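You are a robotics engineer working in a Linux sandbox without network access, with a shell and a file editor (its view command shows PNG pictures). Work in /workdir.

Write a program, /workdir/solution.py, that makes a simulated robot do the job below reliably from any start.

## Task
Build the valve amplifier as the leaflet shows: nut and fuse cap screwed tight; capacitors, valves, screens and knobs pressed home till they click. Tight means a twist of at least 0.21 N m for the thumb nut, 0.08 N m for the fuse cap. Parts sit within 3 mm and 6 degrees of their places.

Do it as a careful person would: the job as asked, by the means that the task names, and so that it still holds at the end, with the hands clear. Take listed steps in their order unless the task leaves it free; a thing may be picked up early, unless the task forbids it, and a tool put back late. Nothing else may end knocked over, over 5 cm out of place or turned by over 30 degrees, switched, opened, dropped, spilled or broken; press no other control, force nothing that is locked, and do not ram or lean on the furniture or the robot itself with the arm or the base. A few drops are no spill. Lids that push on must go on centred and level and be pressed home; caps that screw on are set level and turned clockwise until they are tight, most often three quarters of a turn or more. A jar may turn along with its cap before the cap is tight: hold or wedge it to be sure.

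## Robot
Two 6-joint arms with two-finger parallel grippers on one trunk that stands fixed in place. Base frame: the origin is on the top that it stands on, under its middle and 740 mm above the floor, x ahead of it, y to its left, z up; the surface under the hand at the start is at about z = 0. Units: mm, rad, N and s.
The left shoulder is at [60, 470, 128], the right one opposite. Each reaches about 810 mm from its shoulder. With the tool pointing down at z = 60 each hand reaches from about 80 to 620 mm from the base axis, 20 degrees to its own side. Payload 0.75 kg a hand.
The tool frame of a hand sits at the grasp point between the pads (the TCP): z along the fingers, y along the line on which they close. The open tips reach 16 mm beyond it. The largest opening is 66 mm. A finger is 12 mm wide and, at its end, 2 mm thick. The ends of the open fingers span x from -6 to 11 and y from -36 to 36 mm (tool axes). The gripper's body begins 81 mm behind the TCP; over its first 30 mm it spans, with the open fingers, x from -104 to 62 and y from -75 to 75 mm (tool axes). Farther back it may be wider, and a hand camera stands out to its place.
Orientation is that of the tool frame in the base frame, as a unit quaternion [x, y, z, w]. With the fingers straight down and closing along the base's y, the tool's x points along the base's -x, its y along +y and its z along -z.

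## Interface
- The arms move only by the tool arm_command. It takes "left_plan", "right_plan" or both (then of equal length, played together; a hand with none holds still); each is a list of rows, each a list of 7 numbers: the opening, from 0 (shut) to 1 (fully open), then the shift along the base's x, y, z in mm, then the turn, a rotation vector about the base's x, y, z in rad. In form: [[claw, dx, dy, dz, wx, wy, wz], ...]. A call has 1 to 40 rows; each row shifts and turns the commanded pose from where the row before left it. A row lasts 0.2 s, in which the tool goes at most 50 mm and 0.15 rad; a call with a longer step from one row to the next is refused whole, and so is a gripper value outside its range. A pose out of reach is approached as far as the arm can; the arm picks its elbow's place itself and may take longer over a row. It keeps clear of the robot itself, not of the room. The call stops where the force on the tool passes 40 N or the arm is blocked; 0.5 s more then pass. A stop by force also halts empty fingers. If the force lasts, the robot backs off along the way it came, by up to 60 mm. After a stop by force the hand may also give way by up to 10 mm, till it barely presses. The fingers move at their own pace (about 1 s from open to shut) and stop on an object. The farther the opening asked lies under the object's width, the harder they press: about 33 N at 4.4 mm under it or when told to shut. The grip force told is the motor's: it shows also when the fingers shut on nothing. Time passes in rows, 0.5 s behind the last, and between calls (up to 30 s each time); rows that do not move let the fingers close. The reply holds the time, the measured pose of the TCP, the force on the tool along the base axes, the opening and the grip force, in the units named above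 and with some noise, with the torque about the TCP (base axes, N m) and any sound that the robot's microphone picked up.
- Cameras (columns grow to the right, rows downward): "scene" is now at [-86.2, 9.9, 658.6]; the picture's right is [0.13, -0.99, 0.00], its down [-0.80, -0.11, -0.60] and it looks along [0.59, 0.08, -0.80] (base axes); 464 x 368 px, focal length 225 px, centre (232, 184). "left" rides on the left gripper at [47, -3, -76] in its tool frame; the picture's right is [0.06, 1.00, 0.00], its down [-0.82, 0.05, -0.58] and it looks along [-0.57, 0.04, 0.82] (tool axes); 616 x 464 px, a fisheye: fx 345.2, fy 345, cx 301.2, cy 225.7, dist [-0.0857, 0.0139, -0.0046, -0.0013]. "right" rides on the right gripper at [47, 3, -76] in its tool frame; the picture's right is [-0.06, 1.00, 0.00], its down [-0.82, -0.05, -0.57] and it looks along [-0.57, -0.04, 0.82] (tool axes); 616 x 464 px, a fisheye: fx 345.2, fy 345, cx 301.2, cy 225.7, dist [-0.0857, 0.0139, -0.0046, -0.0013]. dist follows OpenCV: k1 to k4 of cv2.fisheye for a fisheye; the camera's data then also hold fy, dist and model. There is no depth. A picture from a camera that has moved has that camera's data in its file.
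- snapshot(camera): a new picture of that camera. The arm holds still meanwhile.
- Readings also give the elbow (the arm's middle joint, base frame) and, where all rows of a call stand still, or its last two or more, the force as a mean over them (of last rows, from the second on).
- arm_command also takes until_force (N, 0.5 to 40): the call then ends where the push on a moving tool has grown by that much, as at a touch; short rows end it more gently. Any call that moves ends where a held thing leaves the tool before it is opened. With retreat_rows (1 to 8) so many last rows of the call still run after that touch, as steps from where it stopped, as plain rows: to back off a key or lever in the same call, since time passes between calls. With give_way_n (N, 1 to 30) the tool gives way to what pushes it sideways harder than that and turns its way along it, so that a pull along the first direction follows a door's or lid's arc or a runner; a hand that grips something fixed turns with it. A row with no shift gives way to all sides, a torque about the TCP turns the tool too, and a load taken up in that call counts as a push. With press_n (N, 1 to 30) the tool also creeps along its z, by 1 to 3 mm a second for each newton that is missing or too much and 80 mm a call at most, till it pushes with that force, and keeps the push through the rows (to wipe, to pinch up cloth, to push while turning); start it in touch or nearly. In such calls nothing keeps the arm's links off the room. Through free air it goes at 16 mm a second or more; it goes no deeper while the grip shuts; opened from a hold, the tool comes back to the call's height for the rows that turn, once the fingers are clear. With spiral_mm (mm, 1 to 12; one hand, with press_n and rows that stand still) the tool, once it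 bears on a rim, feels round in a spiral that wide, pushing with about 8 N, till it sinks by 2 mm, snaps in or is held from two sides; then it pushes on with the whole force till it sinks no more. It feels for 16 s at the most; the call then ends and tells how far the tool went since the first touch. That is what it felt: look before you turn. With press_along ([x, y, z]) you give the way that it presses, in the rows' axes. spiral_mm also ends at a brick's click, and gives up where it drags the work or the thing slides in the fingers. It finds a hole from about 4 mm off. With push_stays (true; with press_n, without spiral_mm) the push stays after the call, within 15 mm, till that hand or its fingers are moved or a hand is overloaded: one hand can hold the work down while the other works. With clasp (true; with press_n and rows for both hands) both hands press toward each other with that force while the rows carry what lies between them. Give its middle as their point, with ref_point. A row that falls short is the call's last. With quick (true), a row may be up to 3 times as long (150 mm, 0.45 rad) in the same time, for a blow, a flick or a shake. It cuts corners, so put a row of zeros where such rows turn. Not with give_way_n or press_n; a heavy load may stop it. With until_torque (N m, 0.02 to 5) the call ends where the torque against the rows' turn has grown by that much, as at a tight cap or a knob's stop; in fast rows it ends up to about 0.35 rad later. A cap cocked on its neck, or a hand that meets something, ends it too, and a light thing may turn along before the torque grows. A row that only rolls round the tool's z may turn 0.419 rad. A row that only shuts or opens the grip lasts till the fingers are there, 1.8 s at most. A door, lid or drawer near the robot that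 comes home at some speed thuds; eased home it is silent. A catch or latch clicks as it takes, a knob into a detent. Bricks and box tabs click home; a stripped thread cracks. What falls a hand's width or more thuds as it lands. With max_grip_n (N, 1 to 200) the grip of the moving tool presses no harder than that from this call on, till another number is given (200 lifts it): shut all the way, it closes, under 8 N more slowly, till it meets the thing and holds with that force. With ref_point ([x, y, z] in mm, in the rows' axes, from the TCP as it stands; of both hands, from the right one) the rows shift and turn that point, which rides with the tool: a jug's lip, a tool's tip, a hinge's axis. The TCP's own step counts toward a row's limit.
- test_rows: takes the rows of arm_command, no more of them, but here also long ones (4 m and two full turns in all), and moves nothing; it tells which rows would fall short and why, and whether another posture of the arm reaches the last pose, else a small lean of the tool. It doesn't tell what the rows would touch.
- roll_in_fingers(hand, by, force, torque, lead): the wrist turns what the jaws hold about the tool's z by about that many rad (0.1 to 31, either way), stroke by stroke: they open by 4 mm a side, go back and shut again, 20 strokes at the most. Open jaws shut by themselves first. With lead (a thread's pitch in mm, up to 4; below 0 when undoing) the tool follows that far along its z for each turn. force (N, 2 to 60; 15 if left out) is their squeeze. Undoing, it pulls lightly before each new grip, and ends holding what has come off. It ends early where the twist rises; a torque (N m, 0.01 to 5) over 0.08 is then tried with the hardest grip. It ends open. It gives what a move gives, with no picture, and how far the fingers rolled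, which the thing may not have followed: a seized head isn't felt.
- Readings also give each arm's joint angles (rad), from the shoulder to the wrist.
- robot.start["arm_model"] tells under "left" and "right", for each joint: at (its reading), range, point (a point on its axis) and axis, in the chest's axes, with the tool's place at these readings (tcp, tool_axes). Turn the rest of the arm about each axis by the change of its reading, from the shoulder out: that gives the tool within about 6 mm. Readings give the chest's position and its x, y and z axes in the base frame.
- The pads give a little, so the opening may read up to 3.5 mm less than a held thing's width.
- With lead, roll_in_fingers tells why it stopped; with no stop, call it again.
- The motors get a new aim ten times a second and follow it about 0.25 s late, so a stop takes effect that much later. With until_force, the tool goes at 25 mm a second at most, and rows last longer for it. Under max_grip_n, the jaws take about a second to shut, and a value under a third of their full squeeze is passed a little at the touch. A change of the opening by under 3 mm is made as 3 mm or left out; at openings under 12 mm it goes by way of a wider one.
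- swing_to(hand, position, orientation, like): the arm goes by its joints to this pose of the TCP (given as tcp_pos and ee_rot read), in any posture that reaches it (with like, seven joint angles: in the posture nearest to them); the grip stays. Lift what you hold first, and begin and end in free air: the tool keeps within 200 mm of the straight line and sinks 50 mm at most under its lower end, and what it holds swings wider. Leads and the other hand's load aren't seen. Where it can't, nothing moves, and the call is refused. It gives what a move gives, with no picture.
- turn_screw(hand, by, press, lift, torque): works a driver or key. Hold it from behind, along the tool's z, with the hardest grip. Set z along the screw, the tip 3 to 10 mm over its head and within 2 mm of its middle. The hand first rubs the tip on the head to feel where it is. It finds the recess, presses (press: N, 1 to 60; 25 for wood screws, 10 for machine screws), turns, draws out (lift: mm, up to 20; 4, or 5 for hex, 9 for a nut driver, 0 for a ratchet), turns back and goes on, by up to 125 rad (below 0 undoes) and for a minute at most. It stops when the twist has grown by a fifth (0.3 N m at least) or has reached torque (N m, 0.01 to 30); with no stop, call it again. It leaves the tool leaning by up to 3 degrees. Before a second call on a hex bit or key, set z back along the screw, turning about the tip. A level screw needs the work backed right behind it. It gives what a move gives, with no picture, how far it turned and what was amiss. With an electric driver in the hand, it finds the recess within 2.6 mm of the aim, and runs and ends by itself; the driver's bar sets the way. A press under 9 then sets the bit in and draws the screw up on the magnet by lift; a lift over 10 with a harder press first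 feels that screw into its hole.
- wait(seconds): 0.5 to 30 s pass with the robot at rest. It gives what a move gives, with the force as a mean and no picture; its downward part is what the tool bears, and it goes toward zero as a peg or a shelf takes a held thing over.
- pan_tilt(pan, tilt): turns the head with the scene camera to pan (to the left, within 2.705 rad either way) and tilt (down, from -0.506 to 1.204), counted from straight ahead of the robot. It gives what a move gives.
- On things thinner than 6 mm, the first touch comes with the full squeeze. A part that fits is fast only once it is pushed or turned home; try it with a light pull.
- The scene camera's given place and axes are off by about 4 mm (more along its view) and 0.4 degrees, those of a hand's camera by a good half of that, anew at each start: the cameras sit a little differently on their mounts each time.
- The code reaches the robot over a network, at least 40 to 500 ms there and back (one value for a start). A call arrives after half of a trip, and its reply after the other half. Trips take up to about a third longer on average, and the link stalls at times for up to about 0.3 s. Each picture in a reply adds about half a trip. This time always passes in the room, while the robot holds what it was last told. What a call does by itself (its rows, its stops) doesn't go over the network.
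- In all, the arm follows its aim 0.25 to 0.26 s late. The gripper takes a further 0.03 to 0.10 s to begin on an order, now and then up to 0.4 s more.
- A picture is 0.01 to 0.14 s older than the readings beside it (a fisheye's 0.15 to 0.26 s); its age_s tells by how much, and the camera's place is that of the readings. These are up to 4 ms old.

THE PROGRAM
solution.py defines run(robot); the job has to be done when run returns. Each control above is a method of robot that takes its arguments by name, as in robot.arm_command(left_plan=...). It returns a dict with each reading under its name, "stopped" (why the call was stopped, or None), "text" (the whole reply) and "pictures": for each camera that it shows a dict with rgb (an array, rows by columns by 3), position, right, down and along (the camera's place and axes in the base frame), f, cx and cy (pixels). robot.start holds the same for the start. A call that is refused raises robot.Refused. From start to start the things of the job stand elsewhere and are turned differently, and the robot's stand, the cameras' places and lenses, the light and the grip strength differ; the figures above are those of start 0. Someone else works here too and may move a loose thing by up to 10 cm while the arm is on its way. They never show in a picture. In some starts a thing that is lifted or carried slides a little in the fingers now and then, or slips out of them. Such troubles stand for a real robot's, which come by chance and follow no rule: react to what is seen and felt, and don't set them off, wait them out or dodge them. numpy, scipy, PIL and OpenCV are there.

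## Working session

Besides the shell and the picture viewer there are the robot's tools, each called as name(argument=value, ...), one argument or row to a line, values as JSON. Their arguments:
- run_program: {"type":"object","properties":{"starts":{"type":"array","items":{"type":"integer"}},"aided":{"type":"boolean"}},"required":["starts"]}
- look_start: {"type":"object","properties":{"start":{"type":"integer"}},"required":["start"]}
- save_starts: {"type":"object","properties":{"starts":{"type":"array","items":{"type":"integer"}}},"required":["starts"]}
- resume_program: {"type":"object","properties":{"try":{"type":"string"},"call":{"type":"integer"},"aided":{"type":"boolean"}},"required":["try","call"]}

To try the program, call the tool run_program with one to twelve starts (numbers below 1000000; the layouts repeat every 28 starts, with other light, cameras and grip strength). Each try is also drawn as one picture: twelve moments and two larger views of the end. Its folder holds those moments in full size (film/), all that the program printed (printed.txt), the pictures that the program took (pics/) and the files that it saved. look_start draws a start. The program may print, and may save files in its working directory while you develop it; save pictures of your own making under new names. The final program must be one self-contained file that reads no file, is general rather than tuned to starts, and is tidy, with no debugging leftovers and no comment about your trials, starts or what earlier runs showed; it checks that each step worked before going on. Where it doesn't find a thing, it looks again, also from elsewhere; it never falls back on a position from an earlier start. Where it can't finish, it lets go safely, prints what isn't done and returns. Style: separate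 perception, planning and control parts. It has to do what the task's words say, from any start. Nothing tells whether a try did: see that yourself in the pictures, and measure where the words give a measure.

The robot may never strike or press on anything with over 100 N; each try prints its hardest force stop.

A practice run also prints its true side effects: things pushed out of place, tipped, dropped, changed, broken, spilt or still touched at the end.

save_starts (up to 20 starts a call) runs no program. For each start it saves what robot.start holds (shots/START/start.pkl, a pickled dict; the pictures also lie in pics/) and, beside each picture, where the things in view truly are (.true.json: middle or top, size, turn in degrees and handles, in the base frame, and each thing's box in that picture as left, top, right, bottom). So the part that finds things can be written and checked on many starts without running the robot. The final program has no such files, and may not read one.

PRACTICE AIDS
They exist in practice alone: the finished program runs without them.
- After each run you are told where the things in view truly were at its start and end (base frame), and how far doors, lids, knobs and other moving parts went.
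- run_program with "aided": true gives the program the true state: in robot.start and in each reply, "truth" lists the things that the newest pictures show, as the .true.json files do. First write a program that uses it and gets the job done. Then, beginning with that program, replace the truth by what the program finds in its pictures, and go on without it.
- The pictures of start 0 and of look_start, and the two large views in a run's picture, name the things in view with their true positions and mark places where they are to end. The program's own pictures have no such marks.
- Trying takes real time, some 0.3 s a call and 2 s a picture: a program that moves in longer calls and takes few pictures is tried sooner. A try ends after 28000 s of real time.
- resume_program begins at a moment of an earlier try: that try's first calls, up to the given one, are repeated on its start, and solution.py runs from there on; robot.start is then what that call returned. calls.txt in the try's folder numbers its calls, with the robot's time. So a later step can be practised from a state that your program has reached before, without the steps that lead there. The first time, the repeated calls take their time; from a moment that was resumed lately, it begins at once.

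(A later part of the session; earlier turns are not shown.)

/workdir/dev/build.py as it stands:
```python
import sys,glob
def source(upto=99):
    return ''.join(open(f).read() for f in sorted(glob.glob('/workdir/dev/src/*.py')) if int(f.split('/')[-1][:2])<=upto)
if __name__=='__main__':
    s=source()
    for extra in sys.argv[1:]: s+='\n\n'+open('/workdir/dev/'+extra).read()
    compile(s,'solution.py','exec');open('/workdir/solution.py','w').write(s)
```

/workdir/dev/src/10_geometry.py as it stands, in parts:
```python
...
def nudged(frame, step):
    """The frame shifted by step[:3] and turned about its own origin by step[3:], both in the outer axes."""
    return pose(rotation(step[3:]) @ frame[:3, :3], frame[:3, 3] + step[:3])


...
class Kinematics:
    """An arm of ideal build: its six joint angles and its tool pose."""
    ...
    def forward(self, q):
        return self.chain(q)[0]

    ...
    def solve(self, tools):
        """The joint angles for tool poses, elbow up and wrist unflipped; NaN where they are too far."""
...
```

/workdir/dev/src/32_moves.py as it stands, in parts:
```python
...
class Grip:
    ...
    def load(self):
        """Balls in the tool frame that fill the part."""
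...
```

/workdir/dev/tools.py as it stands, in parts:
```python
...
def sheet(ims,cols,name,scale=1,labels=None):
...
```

```bash
cd /workdir/runs; cut -c1-330 011_start0/notes.txt
```

```text
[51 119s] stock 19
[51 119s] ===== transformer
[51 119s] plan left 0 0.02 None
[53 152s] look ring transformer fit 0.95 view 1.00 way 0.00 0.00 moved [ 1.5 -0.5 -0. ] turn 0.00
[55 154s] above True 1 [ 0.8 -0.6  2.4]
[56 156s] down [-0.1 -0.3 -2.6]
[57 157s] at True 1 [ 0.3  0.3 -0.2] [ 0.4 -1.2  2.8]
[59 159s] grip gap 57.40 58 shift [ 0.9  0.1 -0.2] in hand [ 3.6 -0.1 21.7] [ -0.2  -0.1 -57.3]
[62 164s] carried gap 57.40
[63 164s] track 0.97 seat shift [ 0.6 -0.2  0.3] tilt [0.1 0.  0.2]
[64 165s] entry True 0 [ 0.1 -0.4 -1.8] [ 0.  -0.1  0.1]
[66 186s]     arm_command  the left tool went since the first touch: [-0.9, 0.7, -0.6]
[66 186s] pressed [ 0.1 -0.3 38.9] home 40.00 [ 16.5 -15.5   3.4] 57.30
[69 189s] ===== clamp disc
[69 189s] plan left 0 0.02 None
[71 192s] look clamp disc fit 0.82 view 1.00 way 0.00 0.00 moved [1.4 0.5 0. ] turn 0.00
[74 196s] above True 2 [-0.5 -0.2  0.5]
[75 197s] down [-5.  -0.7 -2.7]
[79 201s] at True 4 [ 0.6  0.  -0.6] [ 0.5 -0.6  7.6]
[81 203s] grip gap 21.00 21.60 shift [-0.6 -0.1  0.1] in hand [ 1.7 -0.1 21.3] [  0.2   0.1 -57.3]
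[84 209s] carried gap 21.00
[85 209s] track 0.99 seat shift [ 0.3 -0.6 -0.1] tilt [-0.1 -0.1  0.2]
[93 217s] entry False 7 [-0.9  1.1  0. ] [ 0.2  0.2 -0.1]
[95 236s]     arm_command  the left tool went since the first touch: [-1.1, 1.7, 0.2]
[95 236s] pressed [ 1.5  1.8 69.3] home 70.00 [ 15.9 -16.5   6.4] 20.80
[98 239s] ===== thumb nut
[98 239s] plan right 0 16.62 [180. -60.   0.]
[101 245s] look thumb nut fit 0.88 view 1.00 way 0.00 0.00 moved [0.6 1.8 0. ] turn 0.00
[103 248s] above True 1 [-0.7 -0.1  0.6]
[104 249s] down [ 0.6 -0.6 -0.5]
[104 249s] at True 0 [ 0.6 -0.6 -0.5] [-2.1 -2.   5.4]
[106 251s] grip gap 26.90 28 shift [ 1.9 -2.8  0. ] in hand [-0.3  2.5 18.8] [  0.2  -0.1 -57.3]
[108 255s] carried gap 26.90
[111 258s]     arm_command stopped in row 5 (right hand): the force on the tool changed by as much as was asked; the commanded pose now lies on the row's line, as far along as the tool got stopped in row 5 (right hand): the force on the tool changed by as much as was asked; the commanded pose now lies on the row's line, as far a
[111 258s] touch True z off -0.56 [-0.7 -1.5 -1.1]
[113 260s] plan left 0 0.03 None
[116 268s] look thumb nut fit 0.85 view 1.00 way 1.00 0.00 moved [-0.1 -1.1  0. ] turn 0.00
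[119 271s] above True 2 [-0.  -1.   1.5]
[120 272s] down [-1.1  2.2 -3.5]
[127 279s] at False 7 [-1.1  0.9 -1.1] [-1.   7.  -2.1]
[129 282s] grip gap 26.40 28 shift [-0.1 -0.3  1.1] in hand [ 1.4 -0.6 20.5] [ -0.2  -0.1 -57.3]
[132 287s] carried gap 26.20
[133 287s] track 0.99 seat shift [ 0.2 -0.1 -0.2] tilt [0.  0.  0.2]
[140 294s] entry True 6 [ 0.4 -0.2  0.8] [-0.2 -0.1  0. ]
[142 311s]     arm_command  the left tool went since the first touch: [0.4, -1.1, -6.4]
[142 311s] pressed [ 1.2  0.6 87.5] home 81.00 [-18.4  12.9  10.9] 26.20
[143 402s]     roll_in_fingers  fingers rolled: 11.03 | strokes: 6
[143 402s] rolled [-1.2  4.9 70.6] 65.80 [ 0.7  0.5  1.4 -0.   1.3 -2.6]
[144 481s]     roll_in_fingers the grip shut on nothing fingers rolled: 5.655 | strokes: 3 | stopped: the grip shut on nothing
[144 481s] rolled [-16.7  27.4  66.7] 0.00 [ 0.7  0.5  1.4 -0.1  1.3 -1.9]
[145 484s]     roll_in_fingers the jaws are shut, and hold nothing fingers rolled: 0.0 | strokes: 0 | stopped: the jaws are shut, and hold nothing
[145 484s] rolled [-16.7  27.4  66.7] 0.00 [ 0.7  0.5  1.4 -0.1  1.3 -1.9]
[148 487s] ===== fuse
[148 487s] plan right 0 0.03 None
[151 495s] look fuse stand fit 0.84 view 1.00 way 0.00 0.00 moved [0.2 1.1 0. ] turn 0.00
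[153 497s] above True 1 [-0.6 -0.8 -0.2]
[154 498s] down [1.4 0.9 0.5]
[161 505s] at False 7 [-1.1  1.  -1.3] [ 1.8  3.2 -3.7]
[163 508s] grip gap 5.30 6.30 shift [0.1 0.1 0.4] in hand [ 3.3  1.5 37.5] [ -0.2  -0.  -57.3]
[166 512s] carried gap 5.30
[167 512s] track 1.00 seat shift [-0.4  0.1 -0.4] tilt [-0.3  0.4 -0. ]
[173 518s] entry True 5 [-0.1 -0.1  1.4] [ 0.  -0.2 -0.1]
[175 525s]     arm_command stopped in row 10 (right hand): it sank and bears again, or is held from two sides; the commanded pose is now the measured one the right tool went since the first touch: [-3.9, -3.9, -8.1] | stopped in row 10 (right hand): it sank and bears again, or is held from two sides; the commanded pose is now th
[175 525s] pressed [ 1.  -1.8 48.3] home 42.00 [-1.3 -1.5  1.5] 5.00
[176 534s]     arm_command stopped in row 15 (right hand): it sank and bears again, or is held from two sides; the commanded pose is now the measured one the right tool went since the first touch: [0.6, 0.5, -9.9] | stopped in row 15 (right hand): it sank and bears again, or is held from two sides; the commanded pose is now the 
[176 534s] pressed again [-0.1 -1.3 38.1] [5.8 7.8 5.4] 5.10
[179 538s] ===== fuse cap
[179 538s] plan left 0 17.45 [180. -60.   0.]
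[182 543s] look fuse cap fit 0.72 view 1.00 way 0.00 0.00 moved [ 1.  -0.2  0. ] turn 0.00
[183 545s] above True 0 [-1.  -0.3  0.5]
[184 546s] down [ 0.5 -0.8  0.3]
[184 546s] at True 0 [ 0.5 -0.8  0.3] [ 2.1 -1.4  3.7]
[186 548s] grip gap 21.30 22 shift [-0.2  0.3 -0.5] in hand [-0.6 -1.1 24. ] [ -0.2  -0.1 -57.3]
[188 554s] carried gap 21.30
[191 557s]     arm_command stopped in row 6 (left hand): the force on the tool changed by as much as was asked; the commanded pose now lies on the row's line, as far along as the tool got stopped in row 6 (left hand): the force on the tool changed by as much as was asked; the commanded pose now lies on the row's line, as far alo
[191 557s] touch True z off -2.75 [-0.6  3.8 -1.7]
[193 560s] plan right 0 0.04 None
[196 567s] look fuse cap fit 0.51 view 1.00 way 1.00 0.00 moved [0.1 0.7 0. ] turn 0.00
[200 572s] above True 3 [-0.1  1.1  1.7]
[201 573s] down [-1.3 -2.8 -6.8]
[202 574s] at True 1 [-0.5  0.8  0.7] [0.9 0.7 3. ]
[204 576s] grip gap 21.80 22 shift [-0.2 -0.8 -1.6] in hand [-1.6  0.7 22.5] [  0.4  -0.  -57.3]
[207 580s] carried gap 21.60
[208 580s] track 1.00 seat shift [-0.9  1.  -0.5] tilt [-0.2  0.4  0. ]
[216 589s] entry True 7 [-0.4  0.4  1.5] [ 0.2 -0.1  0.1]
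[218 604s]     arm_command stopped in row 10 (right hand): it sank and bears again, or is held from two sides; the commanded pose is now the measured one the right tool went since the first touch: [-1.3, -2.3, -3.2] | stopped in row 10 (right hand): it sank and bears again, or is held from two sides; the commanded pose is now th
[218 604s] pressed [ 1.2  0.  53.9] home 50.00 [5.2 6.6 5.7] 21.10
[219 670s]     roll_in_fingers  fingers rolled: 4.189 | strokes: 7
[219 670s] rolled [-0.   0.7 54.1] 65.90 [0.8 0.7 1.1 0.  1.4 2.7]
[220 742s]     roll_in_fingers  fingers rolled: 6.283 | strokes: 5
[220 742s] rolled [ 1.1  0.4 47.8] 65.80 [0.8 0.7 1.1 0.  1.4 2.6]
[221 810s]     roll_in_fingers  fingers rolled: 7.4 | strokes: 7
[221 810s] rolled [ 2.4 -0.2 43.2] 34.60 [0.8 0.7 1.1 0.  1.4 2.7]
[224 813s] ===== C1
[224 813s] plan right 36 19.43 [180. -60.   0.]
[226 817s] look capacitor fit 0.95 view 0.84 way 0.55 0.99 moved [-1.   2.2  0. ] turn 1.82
```

```bash
cd /workdir/runs; ls 011_start0 011_start0/film; sed -n 142,146p 011_start0/calls.txt | cut -c1-300
```

```text
[49 132s] stock 19
[49 132s] ===== transformer
[51 165s] look ring transformer fit 0.91 view 1.00 way 0.00 0.00 moved [-0.7 -1.1  0. ] turn 0.00
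[60 176s] down [ -4.3  -0.1 -15.6]
[61 178s] at True 1 [-0.9 -0.2 -0.7] [-5.2  1.3  1.1]
[63 180s] grip gap 57.40 58 shift [ 0.3 -0.3  0.1] in hand [ 0.9  1.3 23.3] [ 10.   -0.3 -56.4]
[67 191s] track 0.85 seat shift [ 0.9  1.2 -2. ] tilt [ 0.3 -0.2  0.2]
[72 197s] entry True 4 [ 0.  -0.5 -1.3] [ 0.1 -0.  -0.3]
[74 219s]     arm_command  the left tool went since the first touch: [0.0, -0.6, -2.2]
[74 219s] pressed [-0.8 -0.4 37.8] home 40.00 [ 3.3 -8.8 10.1] 57.40
[77 222s] ===== clamp disc
[79 228s] look clamp disc fit 0.96 view 1.00 way 0.00 0.00 moved [ 0.2 -1.3  0. ] turn 0.00
[82 232s] down [-3.7  1.3 -2.8]
[84 234s] at True 2 [-0.6  0.3  0.4] [ 5.  -1.2  4.8]
[86 237s] grip gap 20.60 21.60 shift [-0.5  0.6 -0. ] in hand [ 3.1 -0.3 20.2] [ -0.   -0.1 -57.3]
[90 244s] track 0.97 seat shift [ 0.8  1.4 -1.8] tilt [ 0.6 -0.1  0.1]
[96 251s] entry True 5 [ 0.3 -0.3  0.9] [-0.1 -0.   0.1]
[98 271s]     arm_command  the left tool went since the first touch: [-0.5, -1.0, 0.0]
[98 271s] pressed [-2.3  0.4 70. ] home 70.00 [-1.  18.1 12.2] 20.60
[101 274s] ===== thumb nut
[104 282s] look thumb nut fit 0.87 view 1.00 way 0.00 0.00 moved [-1.8  1.3  0. ] turn 0.00
[108 288s] down [  0.2  -3.9 -11.4]
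[114 294s] at True 6 [-0.7  0.1  0.5] [2.9 5.  3.8]
[116 297s] grip gap 0.00 28 shift [ 0.5 -1.9 -0.6] in hand [-1.   2.2 17.3] [  0.2  -0.  -57.3]
[116 297s] TROUBLE no grip
[118 301s] ===== fuse
[120 304s] look fuse stand fit 0.79 view 1.00 way 0.00 0.00 moved [-0.1 -0.2  0. ] turn 0.00
[125 310s] down [-4.7 -1.9 -4.7]
[127 312s] at True 2 [-0.5  0.4  0.4] [2.2 1.9 2.1]
[129 316s] grip gap 5.50 6.30 shift [-1.1  0.3 -0.5] in hand [12.  -0.7 34.6] [-19.6   0.1 -53.8]
[133 322s] track 0.91 seat shift [-0.5  0.4  1.6] tilt [0.1 0.1 0.2]
[134 324s] entry True 0 [ 0.1 -0.5 -1.3] [-0.1  0.2  0.2]
[136 328s]     arm_command stopped in row 10 (right hand): it sank and bears again, or is held from two sides| stopped in row 10 (right hand): it sank and bears again, or is held from two sides
[136 328s] pressed [ 0.9  0.7 41.1] home 42.00 [-0.6 -4.7  1.2] 5.50
[139 331s] ===== fuse cap
[142 339s] look fuse cap fit 0.70 view 1.00 way 0.00 0.00 moved [-0.6 -0.3  0. ] turn 0.00
[149 348s] down [-3.5  1.3 -6.8]
[156 356s] at True 7 [ 0.1 -0.5  0.8] [ 1.2 -0.3 -4.3]
[158 359s] grip gap 21.80 22 shift [ 0.3 -1.8  2.1] in hand [ 0.8  1.2 26.1] [ -0.3  -0.3 -57.3]
[162 364s] track 0.88 seat shift [ 0.6  1.7 -2.8] tilt [ 0.3 -0.2  0.2]
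[167 370s] entry True 4 [ 0.  -0.2  1. ] [-0.2  0.2  0.2]
[169 386s]     arm_command stopped in row 10 (left hand): it sank and bears again, or is held from two sides| stopped in row 10 (left hand): it sank and bears again, or is held from two sides
[169 386s] pressed [-1.9  0.  55.3] home 50.00 [-0.9 -1.1  2.7] 21.40
[170 465s]     roll_in_fingers  fingers rolled: 11.38 | strokes: 5
[170 465s] rolled [-1.1 -2.7 49.2] 65.70 [ 1.4 -0.   2.1 -0.   1.  -2.9]
[171 513s]     roll_in_fingers the twist at the wrist rose to the torque asked for fingers rolled: 8.412 | strokes: 5 | stopped: the twist at the wrist rose to the torque asked for
[171 513s] rolled [-0.2 -0.4 46.6] 34.80 [ 1.4 -0.   2.2 -0.   1.  -1.5]
[174 516s] ===== C1
[177 527s] look capacitor fit 0.77 view 0.89 way 2.15 2.37 moved [0.6 1.1 0. ] turn 0.17
011_start0:
calls.txt
film
film.png
log.pkl
notes.txt
pics
printed.txt
solution.py

011_start0/film:
00_0s.png
01_26s.png
02_45s.png
03_84s.png
04_108s.png
05_161s.png
06_236s.png
07_277s.png
08_402s.png
09_536s.png
10_670s.png
11_819s.png
142 311.0 s arm_command
143 402.4 s roll_in_fingers
144 481.4 s roll_in_fingers
145 483.5 s roll_in_fingers
146 485.0 s arm_command
```

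View /workdir/runs/011_start0/film.png

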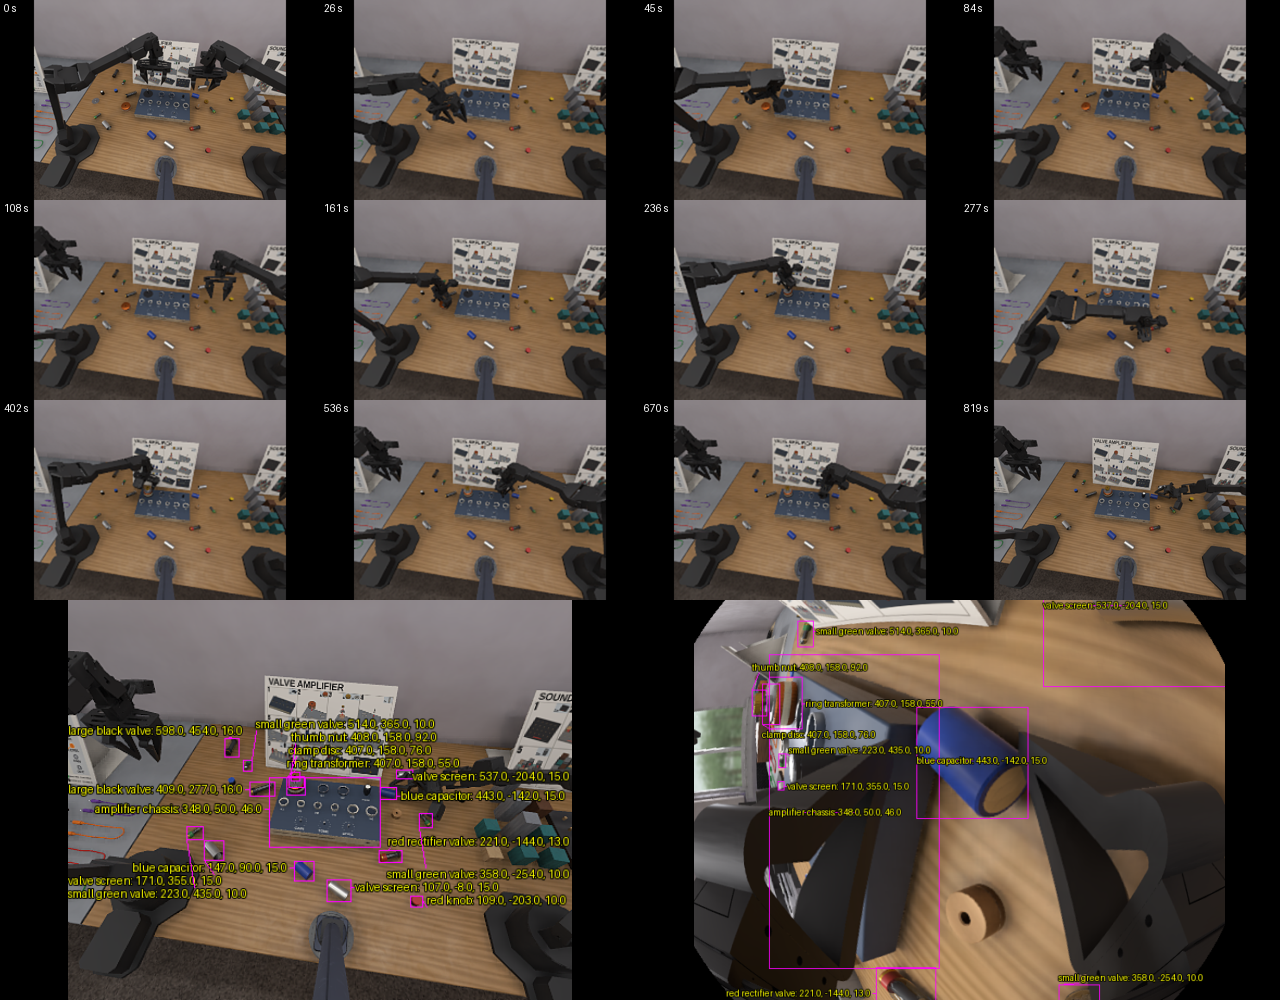

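```bash
cd /workdir/dev; cat > t28.py <<'EOF'
from lib import *
def seq(run,side,a,b):
    D=load(run);L=D['log'];arm=Kinematics(side)
    J=lambda e:np.array(e['o'][side+'_joint angles'])[[0,1,3,4,5,6]]
    last=[e for e in L[:a] if 't' in e['o']][-1];aim=arm.forward(J(last));qc=arm.solve(aim);q=J(last)
    for i in range(a,b):
        e=L[i];pl=e['args'].get(side+'_plan')
        if not pl: continue
        for r in pl: aim=nudged(aim,np.array(r[1:]))
        qn=arm.solve(aim);print(i+1,len(pl),'cmd',np.degrees(qn-qc).round(2),'act',np.degrees(J(e)-q).round(2),'lag',np.degrees(qn-J(e)).round(2));qc=qn;q=J(e)
seq('011_start23','left',51,62);print();seq('011_start0','left',85,93);print();seq('011_start23','right',104,114)
EOF
OMP_NUM_THREADS=1 python3 t28.py
```

```text
52 3 cmd [ 0.7   1.18  5.94  0.9  -7.72 -0.4 ] act [ 0.8   0.4   6.88  0.92 -9.11  0.  ] lag [-0.1   0.78 -0.93 -0.02  1.4  -0.4 ]
53 2 cmd [-0.1   0.79 -0.95 -0.03  1.4  -0.39] act [ 0.    0.52  0.    0.23  0.97 -0.4 ] lag [-0.2   1.05 -1.88 -0.27  1.82 -0.39]
54 2 cmd [-0.1   0.28 -0.97 -0.24  0.44 -0.  ] act [-0.11  0.57 -1.09  0.    0.8   0.  ] lag [-0.19  0.76 -1.76 -0.51  1.45 -0.39]
55 2 cmd [ 0.01 -0.31  0.16 -0.24 -0.38 -0.  ] act [ 0.    0.   -0.52 -0.52  0.11 -0.17] lag [-0.17  0.44 -1.09 -0.24  0.96 -0.22]
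56 2 cmd [ 0.01 -0.32  0.68  0.27 -0.5   0.18] act [ 0.    0.    0.23  0.   -0.4   0.  ] lag [-0.16  0.12 -0.63  0.03  0.86 -0.05]
57 2 cmd [ 0.01 -0.31  0.45  0.27 -0.1   0.17] act [-0.06  0.    0.86  0.52 -0.29  0.  ] lag [-0.09 -0.19 -1.04 -0.22  1.05  0.13]
58 2 cmd [ 0.07 -0.29 -0.45 -0.24  0.21  0.17] act [ 0.    0.    0.   -0.11  0.06  0.29] lag [-0.02 -0.48 -1.5  -0.35  1.2   0.01]
59 2 cmd [ 0.07 -0.28 -0.47 -0.13  0.16 -0.12] act [ 0.   -0.11 -0.06 -0.23  0.    0.  ] lag [ 0.04 -0.64 -1.91 -0.24  1.35 -0.11]
60 4 cmd [ 0.07  1.27  2.51  0.25 -4.14 -0.86] act [ 0.   -0.06  1.89  0.11 -4.07 -0.92] lag [ 0.11  0.68 -1.3  -0.11  1.28 -0.06]
61 3 cmd [0.07 1.55 0.22 0.15 0.1  0.05] act [ 0.    1.38  0.4   0.23 -0.29  0.  ] lag [ 0.18  0.85 -1.48 -0.2   1.67 -0.  ]
62 2 cmd [0. 0. 0. 0. 0. 0.] act [ 0.    0.11 -0.23  0.06  0.17  0.11] lag [ 0.18  0.74 -1.25 -0.25  1.49 -0.12]

86 3 cmd [ 0.1   0.13  2.15  0.1  -2.7   0.02] act [ 0.23  0.11  1.6   0.   -2.81  0.29] lag [-0.13  0.02  0.54  0.1   0.11 -0.26]
87 2 cmd [-0.13  0.03  0.54  0.09  0.1  -0.26] act [ 0.    0.11  0.8   0.29 -0.29 -0.52] lag [-0.26 -0.07  0.28 -0.09  0.5  -0.01]
88 2 cmd [-0.13 -0.09 -0.26 -0.18  0.39  0.25] act [-0.11  0.    0.    0.    0.11  0.11] lag [-0.28 -0.16  0.02 -0.28  0.77  0.12]
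89 2 cmd [-0.02 -0.09 -0.26 -0.18  0.28  0.13] act [-0.11  0.    0.    0.    0.46  0.  ] lag [-0.18 -0.25 -0.24 -0.46  0.59  0.26]
90 2 cmd [ 0.1  -0.09 -0.26 -0.18 -0.18  0.14] act [ 0.    0.   -0.29 -0.52  0.23  0.  ] lag [-0.08 -0.35 -0.21 -0.13  0.19  0.39]
91 2 cmd [ 0.1  -0.09  0.03  0.33 -0.41  0.14] act [ 0.    0.   -0.11  0.34 -0.29  0.52] lag [ 0.02 -0.44 -0.07 -0.15  0.06  0.02]
92 2 cmd [ 0.1  -0.1   0.14 -0.01 -0.12 -0.38] act [ 0.    0.    0.    0.06 -0.34 -0.23] lag [ 0.12 -0.54  0.07 -0.22  0.28 -0.13]
93 2 cmd [ 0.1  -0.1   0.14 -0.07  0.22 -0.15] act [ 0.11  0.    0.   -0.06  0.    0.  ] lag [ 0.11 -0.63  0.22 -0.23  0.5  -0.29]

105 4 cmd [  0.6   -1.43  12.76  -1.1  -12.06   0.53] act [  0.4   -1.15  14.78  -1.15 -13.46   0.46] lag [ 0.2  -0.28 -2.02  0.05  1.41  0.08]
106 2 cmd [ 0.2  -0.05 -2.46  0.04  1.61  0.08] act [ 0.34  0.   -1.89 -0.29  1.38  0.29] lag [ 0.05 -0.33 -2.59  0.38  1.64 -0.13]
107 2 cmd [-0.15 -0.23 -0.23  0.34  0.08 -0.19] act [ 0.    0.   -0.52  0.11  0.29  0.  ] lag [-0.1  -0.56 -2.3   0.6   1.44 -0.32]
108 3 cmd [-0.15 -0.11  3.03  0.22 -3.05 -0.24] act [ 0.    0.    0.63  0.52 -1.49 -0.06] lag [-0.24 -0.67  0.11  0.3  -0.13 -0.5 ]
109 2 cmd [-0.15  0.15  1.9  -0.3  -1.32 -0.17] act [-0.11 -0.17  2.75  0.   -2.01 -0.23] lag [-0.28 -0.35 -0.74  0.    0.56 -0.44]
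110 2 cmd [-0.03  0.38 -0.97 -0.3   0.74  0.07] act [ 0.    0.    0.   -0.4   0.29  0.  ] lag [-0.31  0.03 -1.71  0.11  1.01 -0.37]
111 2 cmd [-0.03  0.4  -1.    0.1   0.47  0.08] act [ 0.    0.   -0.97  0.    0.52  0.  ] lag [-0.34  0.44 -1.74  0.21  0.97 -0.29]
112 2 cmd [-0.03  0.35  0.07  0.1  -0.09  0.08] act [ 0.    0.17 -0.8   0.    0.23  0.23] lag [-0.37  0.62 -0.86  0.31  0.65 -0.44]
113 2 cmd [-0.03  0.19  0.86  0.1  -0.31 -0.15] act [-0.11  0.4   0.    0.17  0.   -0.23] lag [-0.29  0.4  -0.01  0.24  0.33 -0.37]
114 2 cmd [ 0.08 -0.2   0.84 -0.07 -0.31  0.07] act [ 0.   -0.29  1.09  0.   -0.63  0.  ] lag [-0.2   0.49 -0.25  0.17  0.65 -0.29]
```

```bash
cd /workdir/dev; cat > t29.py <<'EOF'
from lib import *
for run in ('011_start0','011_start23'):
    D=load(run)
    for i,e in enumerate(D['log']):
        if e['kind']=='snapshot' and e['tag'].startswith(('after','hover')):
            tr=e['o'].get('truth') or []
            nm=e['tag'].split()[-1]
            print(i+1,e['tag'],[(t['name'][-5:],t['centre'],t['foot_top_z'],t['tilt']) for t in tr if (nm in t['name'] or (nm=='cap' and 'fuse' in t['name'])) and 'capac' not in t['name']])
print(D['log'][170]['text'][:1500])
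EOF
OMP_NUM_THREADS=1 python3 t29.py
```

```text
63 hover transformer [('ormer', [412.0, 157.0, 124.0], [109.0, 139.0], 1)]
65 hover transformer [('ormer', [409.0, 159.0, 113.0], [98.0, 128.0], 0)]
69 after transformer [('ormer', [408.0, 158.0, 55.0], [40.0, 70.0], 0)]
85 hover clamp disc [(' disc', [407.0, 161.0, 114.0], [108.0, 119.0], 0)]
94 hover clamp disc [(' disc', [407.0, 159.0, 102.0], [96.0, 108.0], 1)]
98 after clamp disc [(' disc', [408.0, 159.0, 76.0], [70.0, 81.0], 0)]
133 hover thumb nut [('b nut', [408.0, 159.0, 108.0], [101.0, 115.0], 0)]
141 hover thumb nut [('b nut', [408.0, 159.0, 98.0], [91.0, 106.0], 0)]
148 after thumb nut [('b nut', [408.0, 158.0, 92.0], [85.0, 99.0], 0)]
167 hover fuse [('fuse', [413.0, -67.0, 95.0], [79.0, 111.0], 1)]
174 hover fuse [('fuse', [411.0, -68.0, 77.0], [61.0, 93.0], 1)]
179 after fuse [('fuse', [410.0, -68.0, 56.0], [40.0, 72.0], 0)]
208 hover fuse cap [('fuse', [410.0, -68.0, 56.0], [40.0, 72.0], 0)]
217 hover fuse cap []
224 after fuse cap []
67 hover transformer [('ormer', [154.0, -58.0, 106.0], [90.0, 122.0], 2)]
73 hover transformer [('ormer', [154.0, -57.0, 113.0], [98.0, 129.0], 0)]
77 after transformer [('ormer', [154.0, -57.0, 55.0], [40.0, 70.0], 0)]
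90 hover clamp disc [(' disc', [156.0, -58.0, 112.0], [107.0, 118.0], 0)]
97 hover clamp disc [(' disc', [154.0, -55.0, 101.0], [95.0, 106.0], 0)]
101 after clamp disc [(' disc', [153.0, -58.0, 76.0], [70.0, 81.0], 0)]
133 hover fuse [('fuse', [115.0, 166.0, 87.0], [71.0, 103.0], 1)]
135 hover fuse [('fuse', [111.0, 166.0, 75.0], [59.0, 91.0], 1)]
139 after fuse [('fuse', [110.0, 164.0, 56.0], [40.0, 72.0], 0)]
162 hover fuse cap [('fuse', [110.0, 164.0, 56.0], [40.0, 72.0], 0)]
168 hover fuse cap [('fuse', [110.0, 164.0, 56.0], [40.0, 72.0], 0)]
174 after fuse cap [('fuse', [110.0, 164.0, 56.0], [40.0, 72.0], 0)]
t: 513.2
left_tcp_pos: [117.2, 171.1, 70.5]
left_ee_rot: [0.995, 0.099, 0.019, -0.008]
left_ft_force: [0.3, -1.3, 1.1]
left_mean force: [0.37, -1.49, 0.75]
left_moment: [0.17, -0.02, -0.07]
left_finger_gap: 34.8
left_grasp_force: 0.0
left_joint angles: [1.407, -0.023, 0.0, 2.154, -0.045, 1.025, -1.511]
left_elbow: [69.0, 417.9, 428.9]
right_tcp_pos: [275.1, -467.1, 273.1]
right_ee_rot: [0.01, 1.0, 0.01, 0.0]
right_ft_force: [0.7, -0.2, -0.1]
right_mean force: [-0.24, 0.07, -0.03]
right_moment: [0.0, 0.02, 0.0]
right_finger_gap: 22.5
right_grasp_force: 0.2
right_joint angles: [-0.005, -0.464, 0.0, 1.868, 0.021, 1.738, 0.019]
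right_elbow: [-21.1, -470.0, 422.9]
chest position: [-0.0, -0.1, 128.1]
chest axes: [[1.0, 0.0, 0.0], [0.0, 1.0, 0.0], [0.0, 0.0, 1.0]]
head pan, tilt: [0.079, 1.035]
fingers rolled: 8.412
strokes: 5
stopped: the twist at the wrist rose to the torque asked for
```

```bash
cd /workdir/dev; cat > shots.py <<'EOF'
import sys
from tools import *
run=sys.argv[1];L=load(run)['log'];ids=[int(a) for a in sys.argv[3:]];sc=float(sys.argv[2])
sheet([L[i-1]['data']['rgb'] for i in ids],max(1,int(1300/616/sc)),'a',sc,[str(i)+' '+L[i-1]['tag'] for i in ids])
EOF
python3 shots.py 011_start0 0.52 53 63 65 69 133 141 148 174 179 208 217 224
```

```text
(no output)
```

View /workdir/v/a.png

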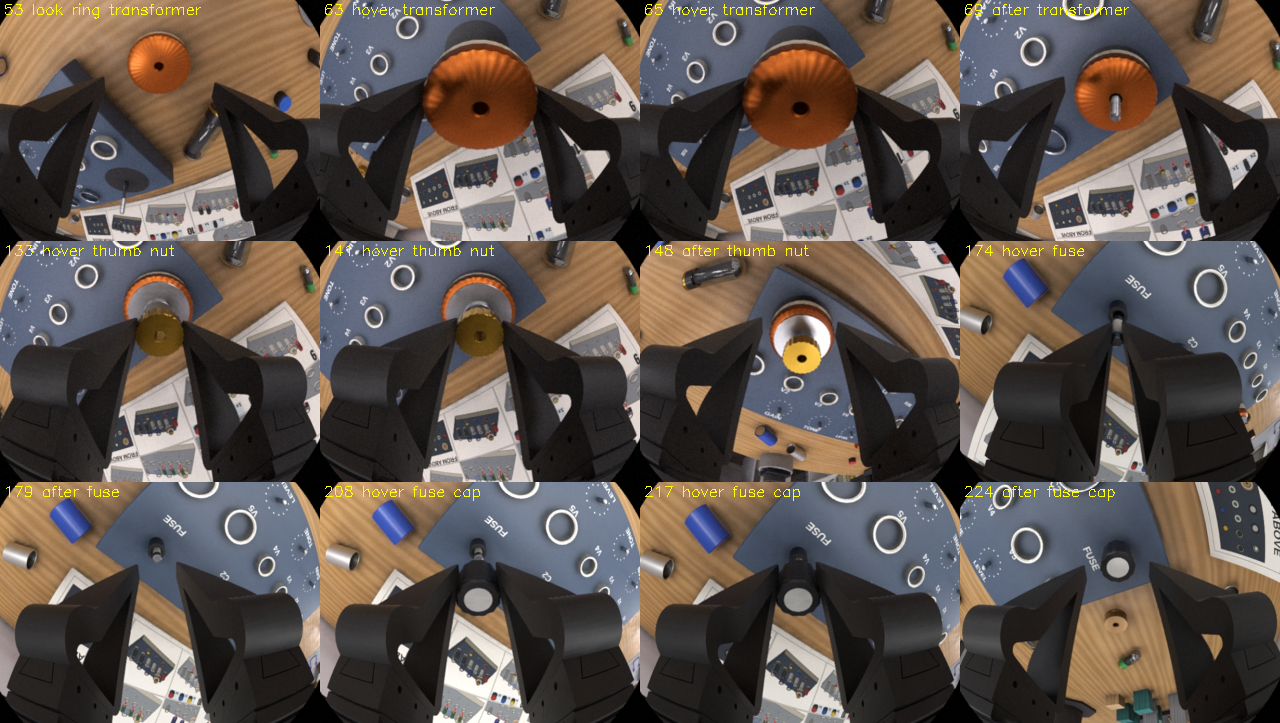

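```bash
cd /workdir; wc -l dev/src/*.py dev/*.py
```

```text
     8 dev/src/00_head.py
    21 dev/src/05_kit.py
   122 dev/src/06_parts.py
   140 dev/src/10_geometry.py
   179 dev/src/20_pictures.py
   219 dev/src/22_chassis.py
    25 dev/src/24_table.py
   247 dev/src/26_parts.py
   178 dev/src/30_room.py
   160 dev/src/32_moves.py
   151 dev/src/40_hand.py
    79 dev/src/50_scout.py
    31 dev/an1.py
    41 dev/an2.py
    37 dev/an3.py
    18 dev/an4.py
    22 dev/an5.py
    20 dev/an6.py
    19 dev/an7.py
     7 dev/build.py
    22 dev/dbg.py
    39 dev/e1.py
    41 dev/e2.py
    85 dev/e3.py
    20 dev/e_cal.py
    30 dev/exp_base.py
    63 dev/fing.py
    24 dev/fit2.py
   123 dev/fitmodel.py
    25 dev/kin0.py
    21 dev/lib.py
    29 dev/sfm.py
     4 dev/shots.py
    20 dev/t1.py
     3 dev/t10.py
     9 dev/t11.py
    24 dev/t12.py
     9 dev/t13.py
    15 dev/t14.py
    13 dev/t15.py
    19 dev/t16.py
     2 dev/t17.py
    20 dev/t18.py
    13 dev/t19.py
    10 dev/t2.py
    26 dev/t20.py
    28 dev/t21.py
    21 dev/t22.py
    11 dev/t23.py
    22 dev/t24.py
    19 dev/t25.py
    13 dev/t26.py
    12 dev/t27.py
    11 dev/t28.py
     9 dev/t29.py
    21 dev/t3.py
    30 dev/t4.py
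    21 dev/t5.py
    17 dev/t6.py
    22 dev/t7.py
    11 dev/t8.py
     9 dev/t9.py
    24 dev/tools.py
  2734 total
```

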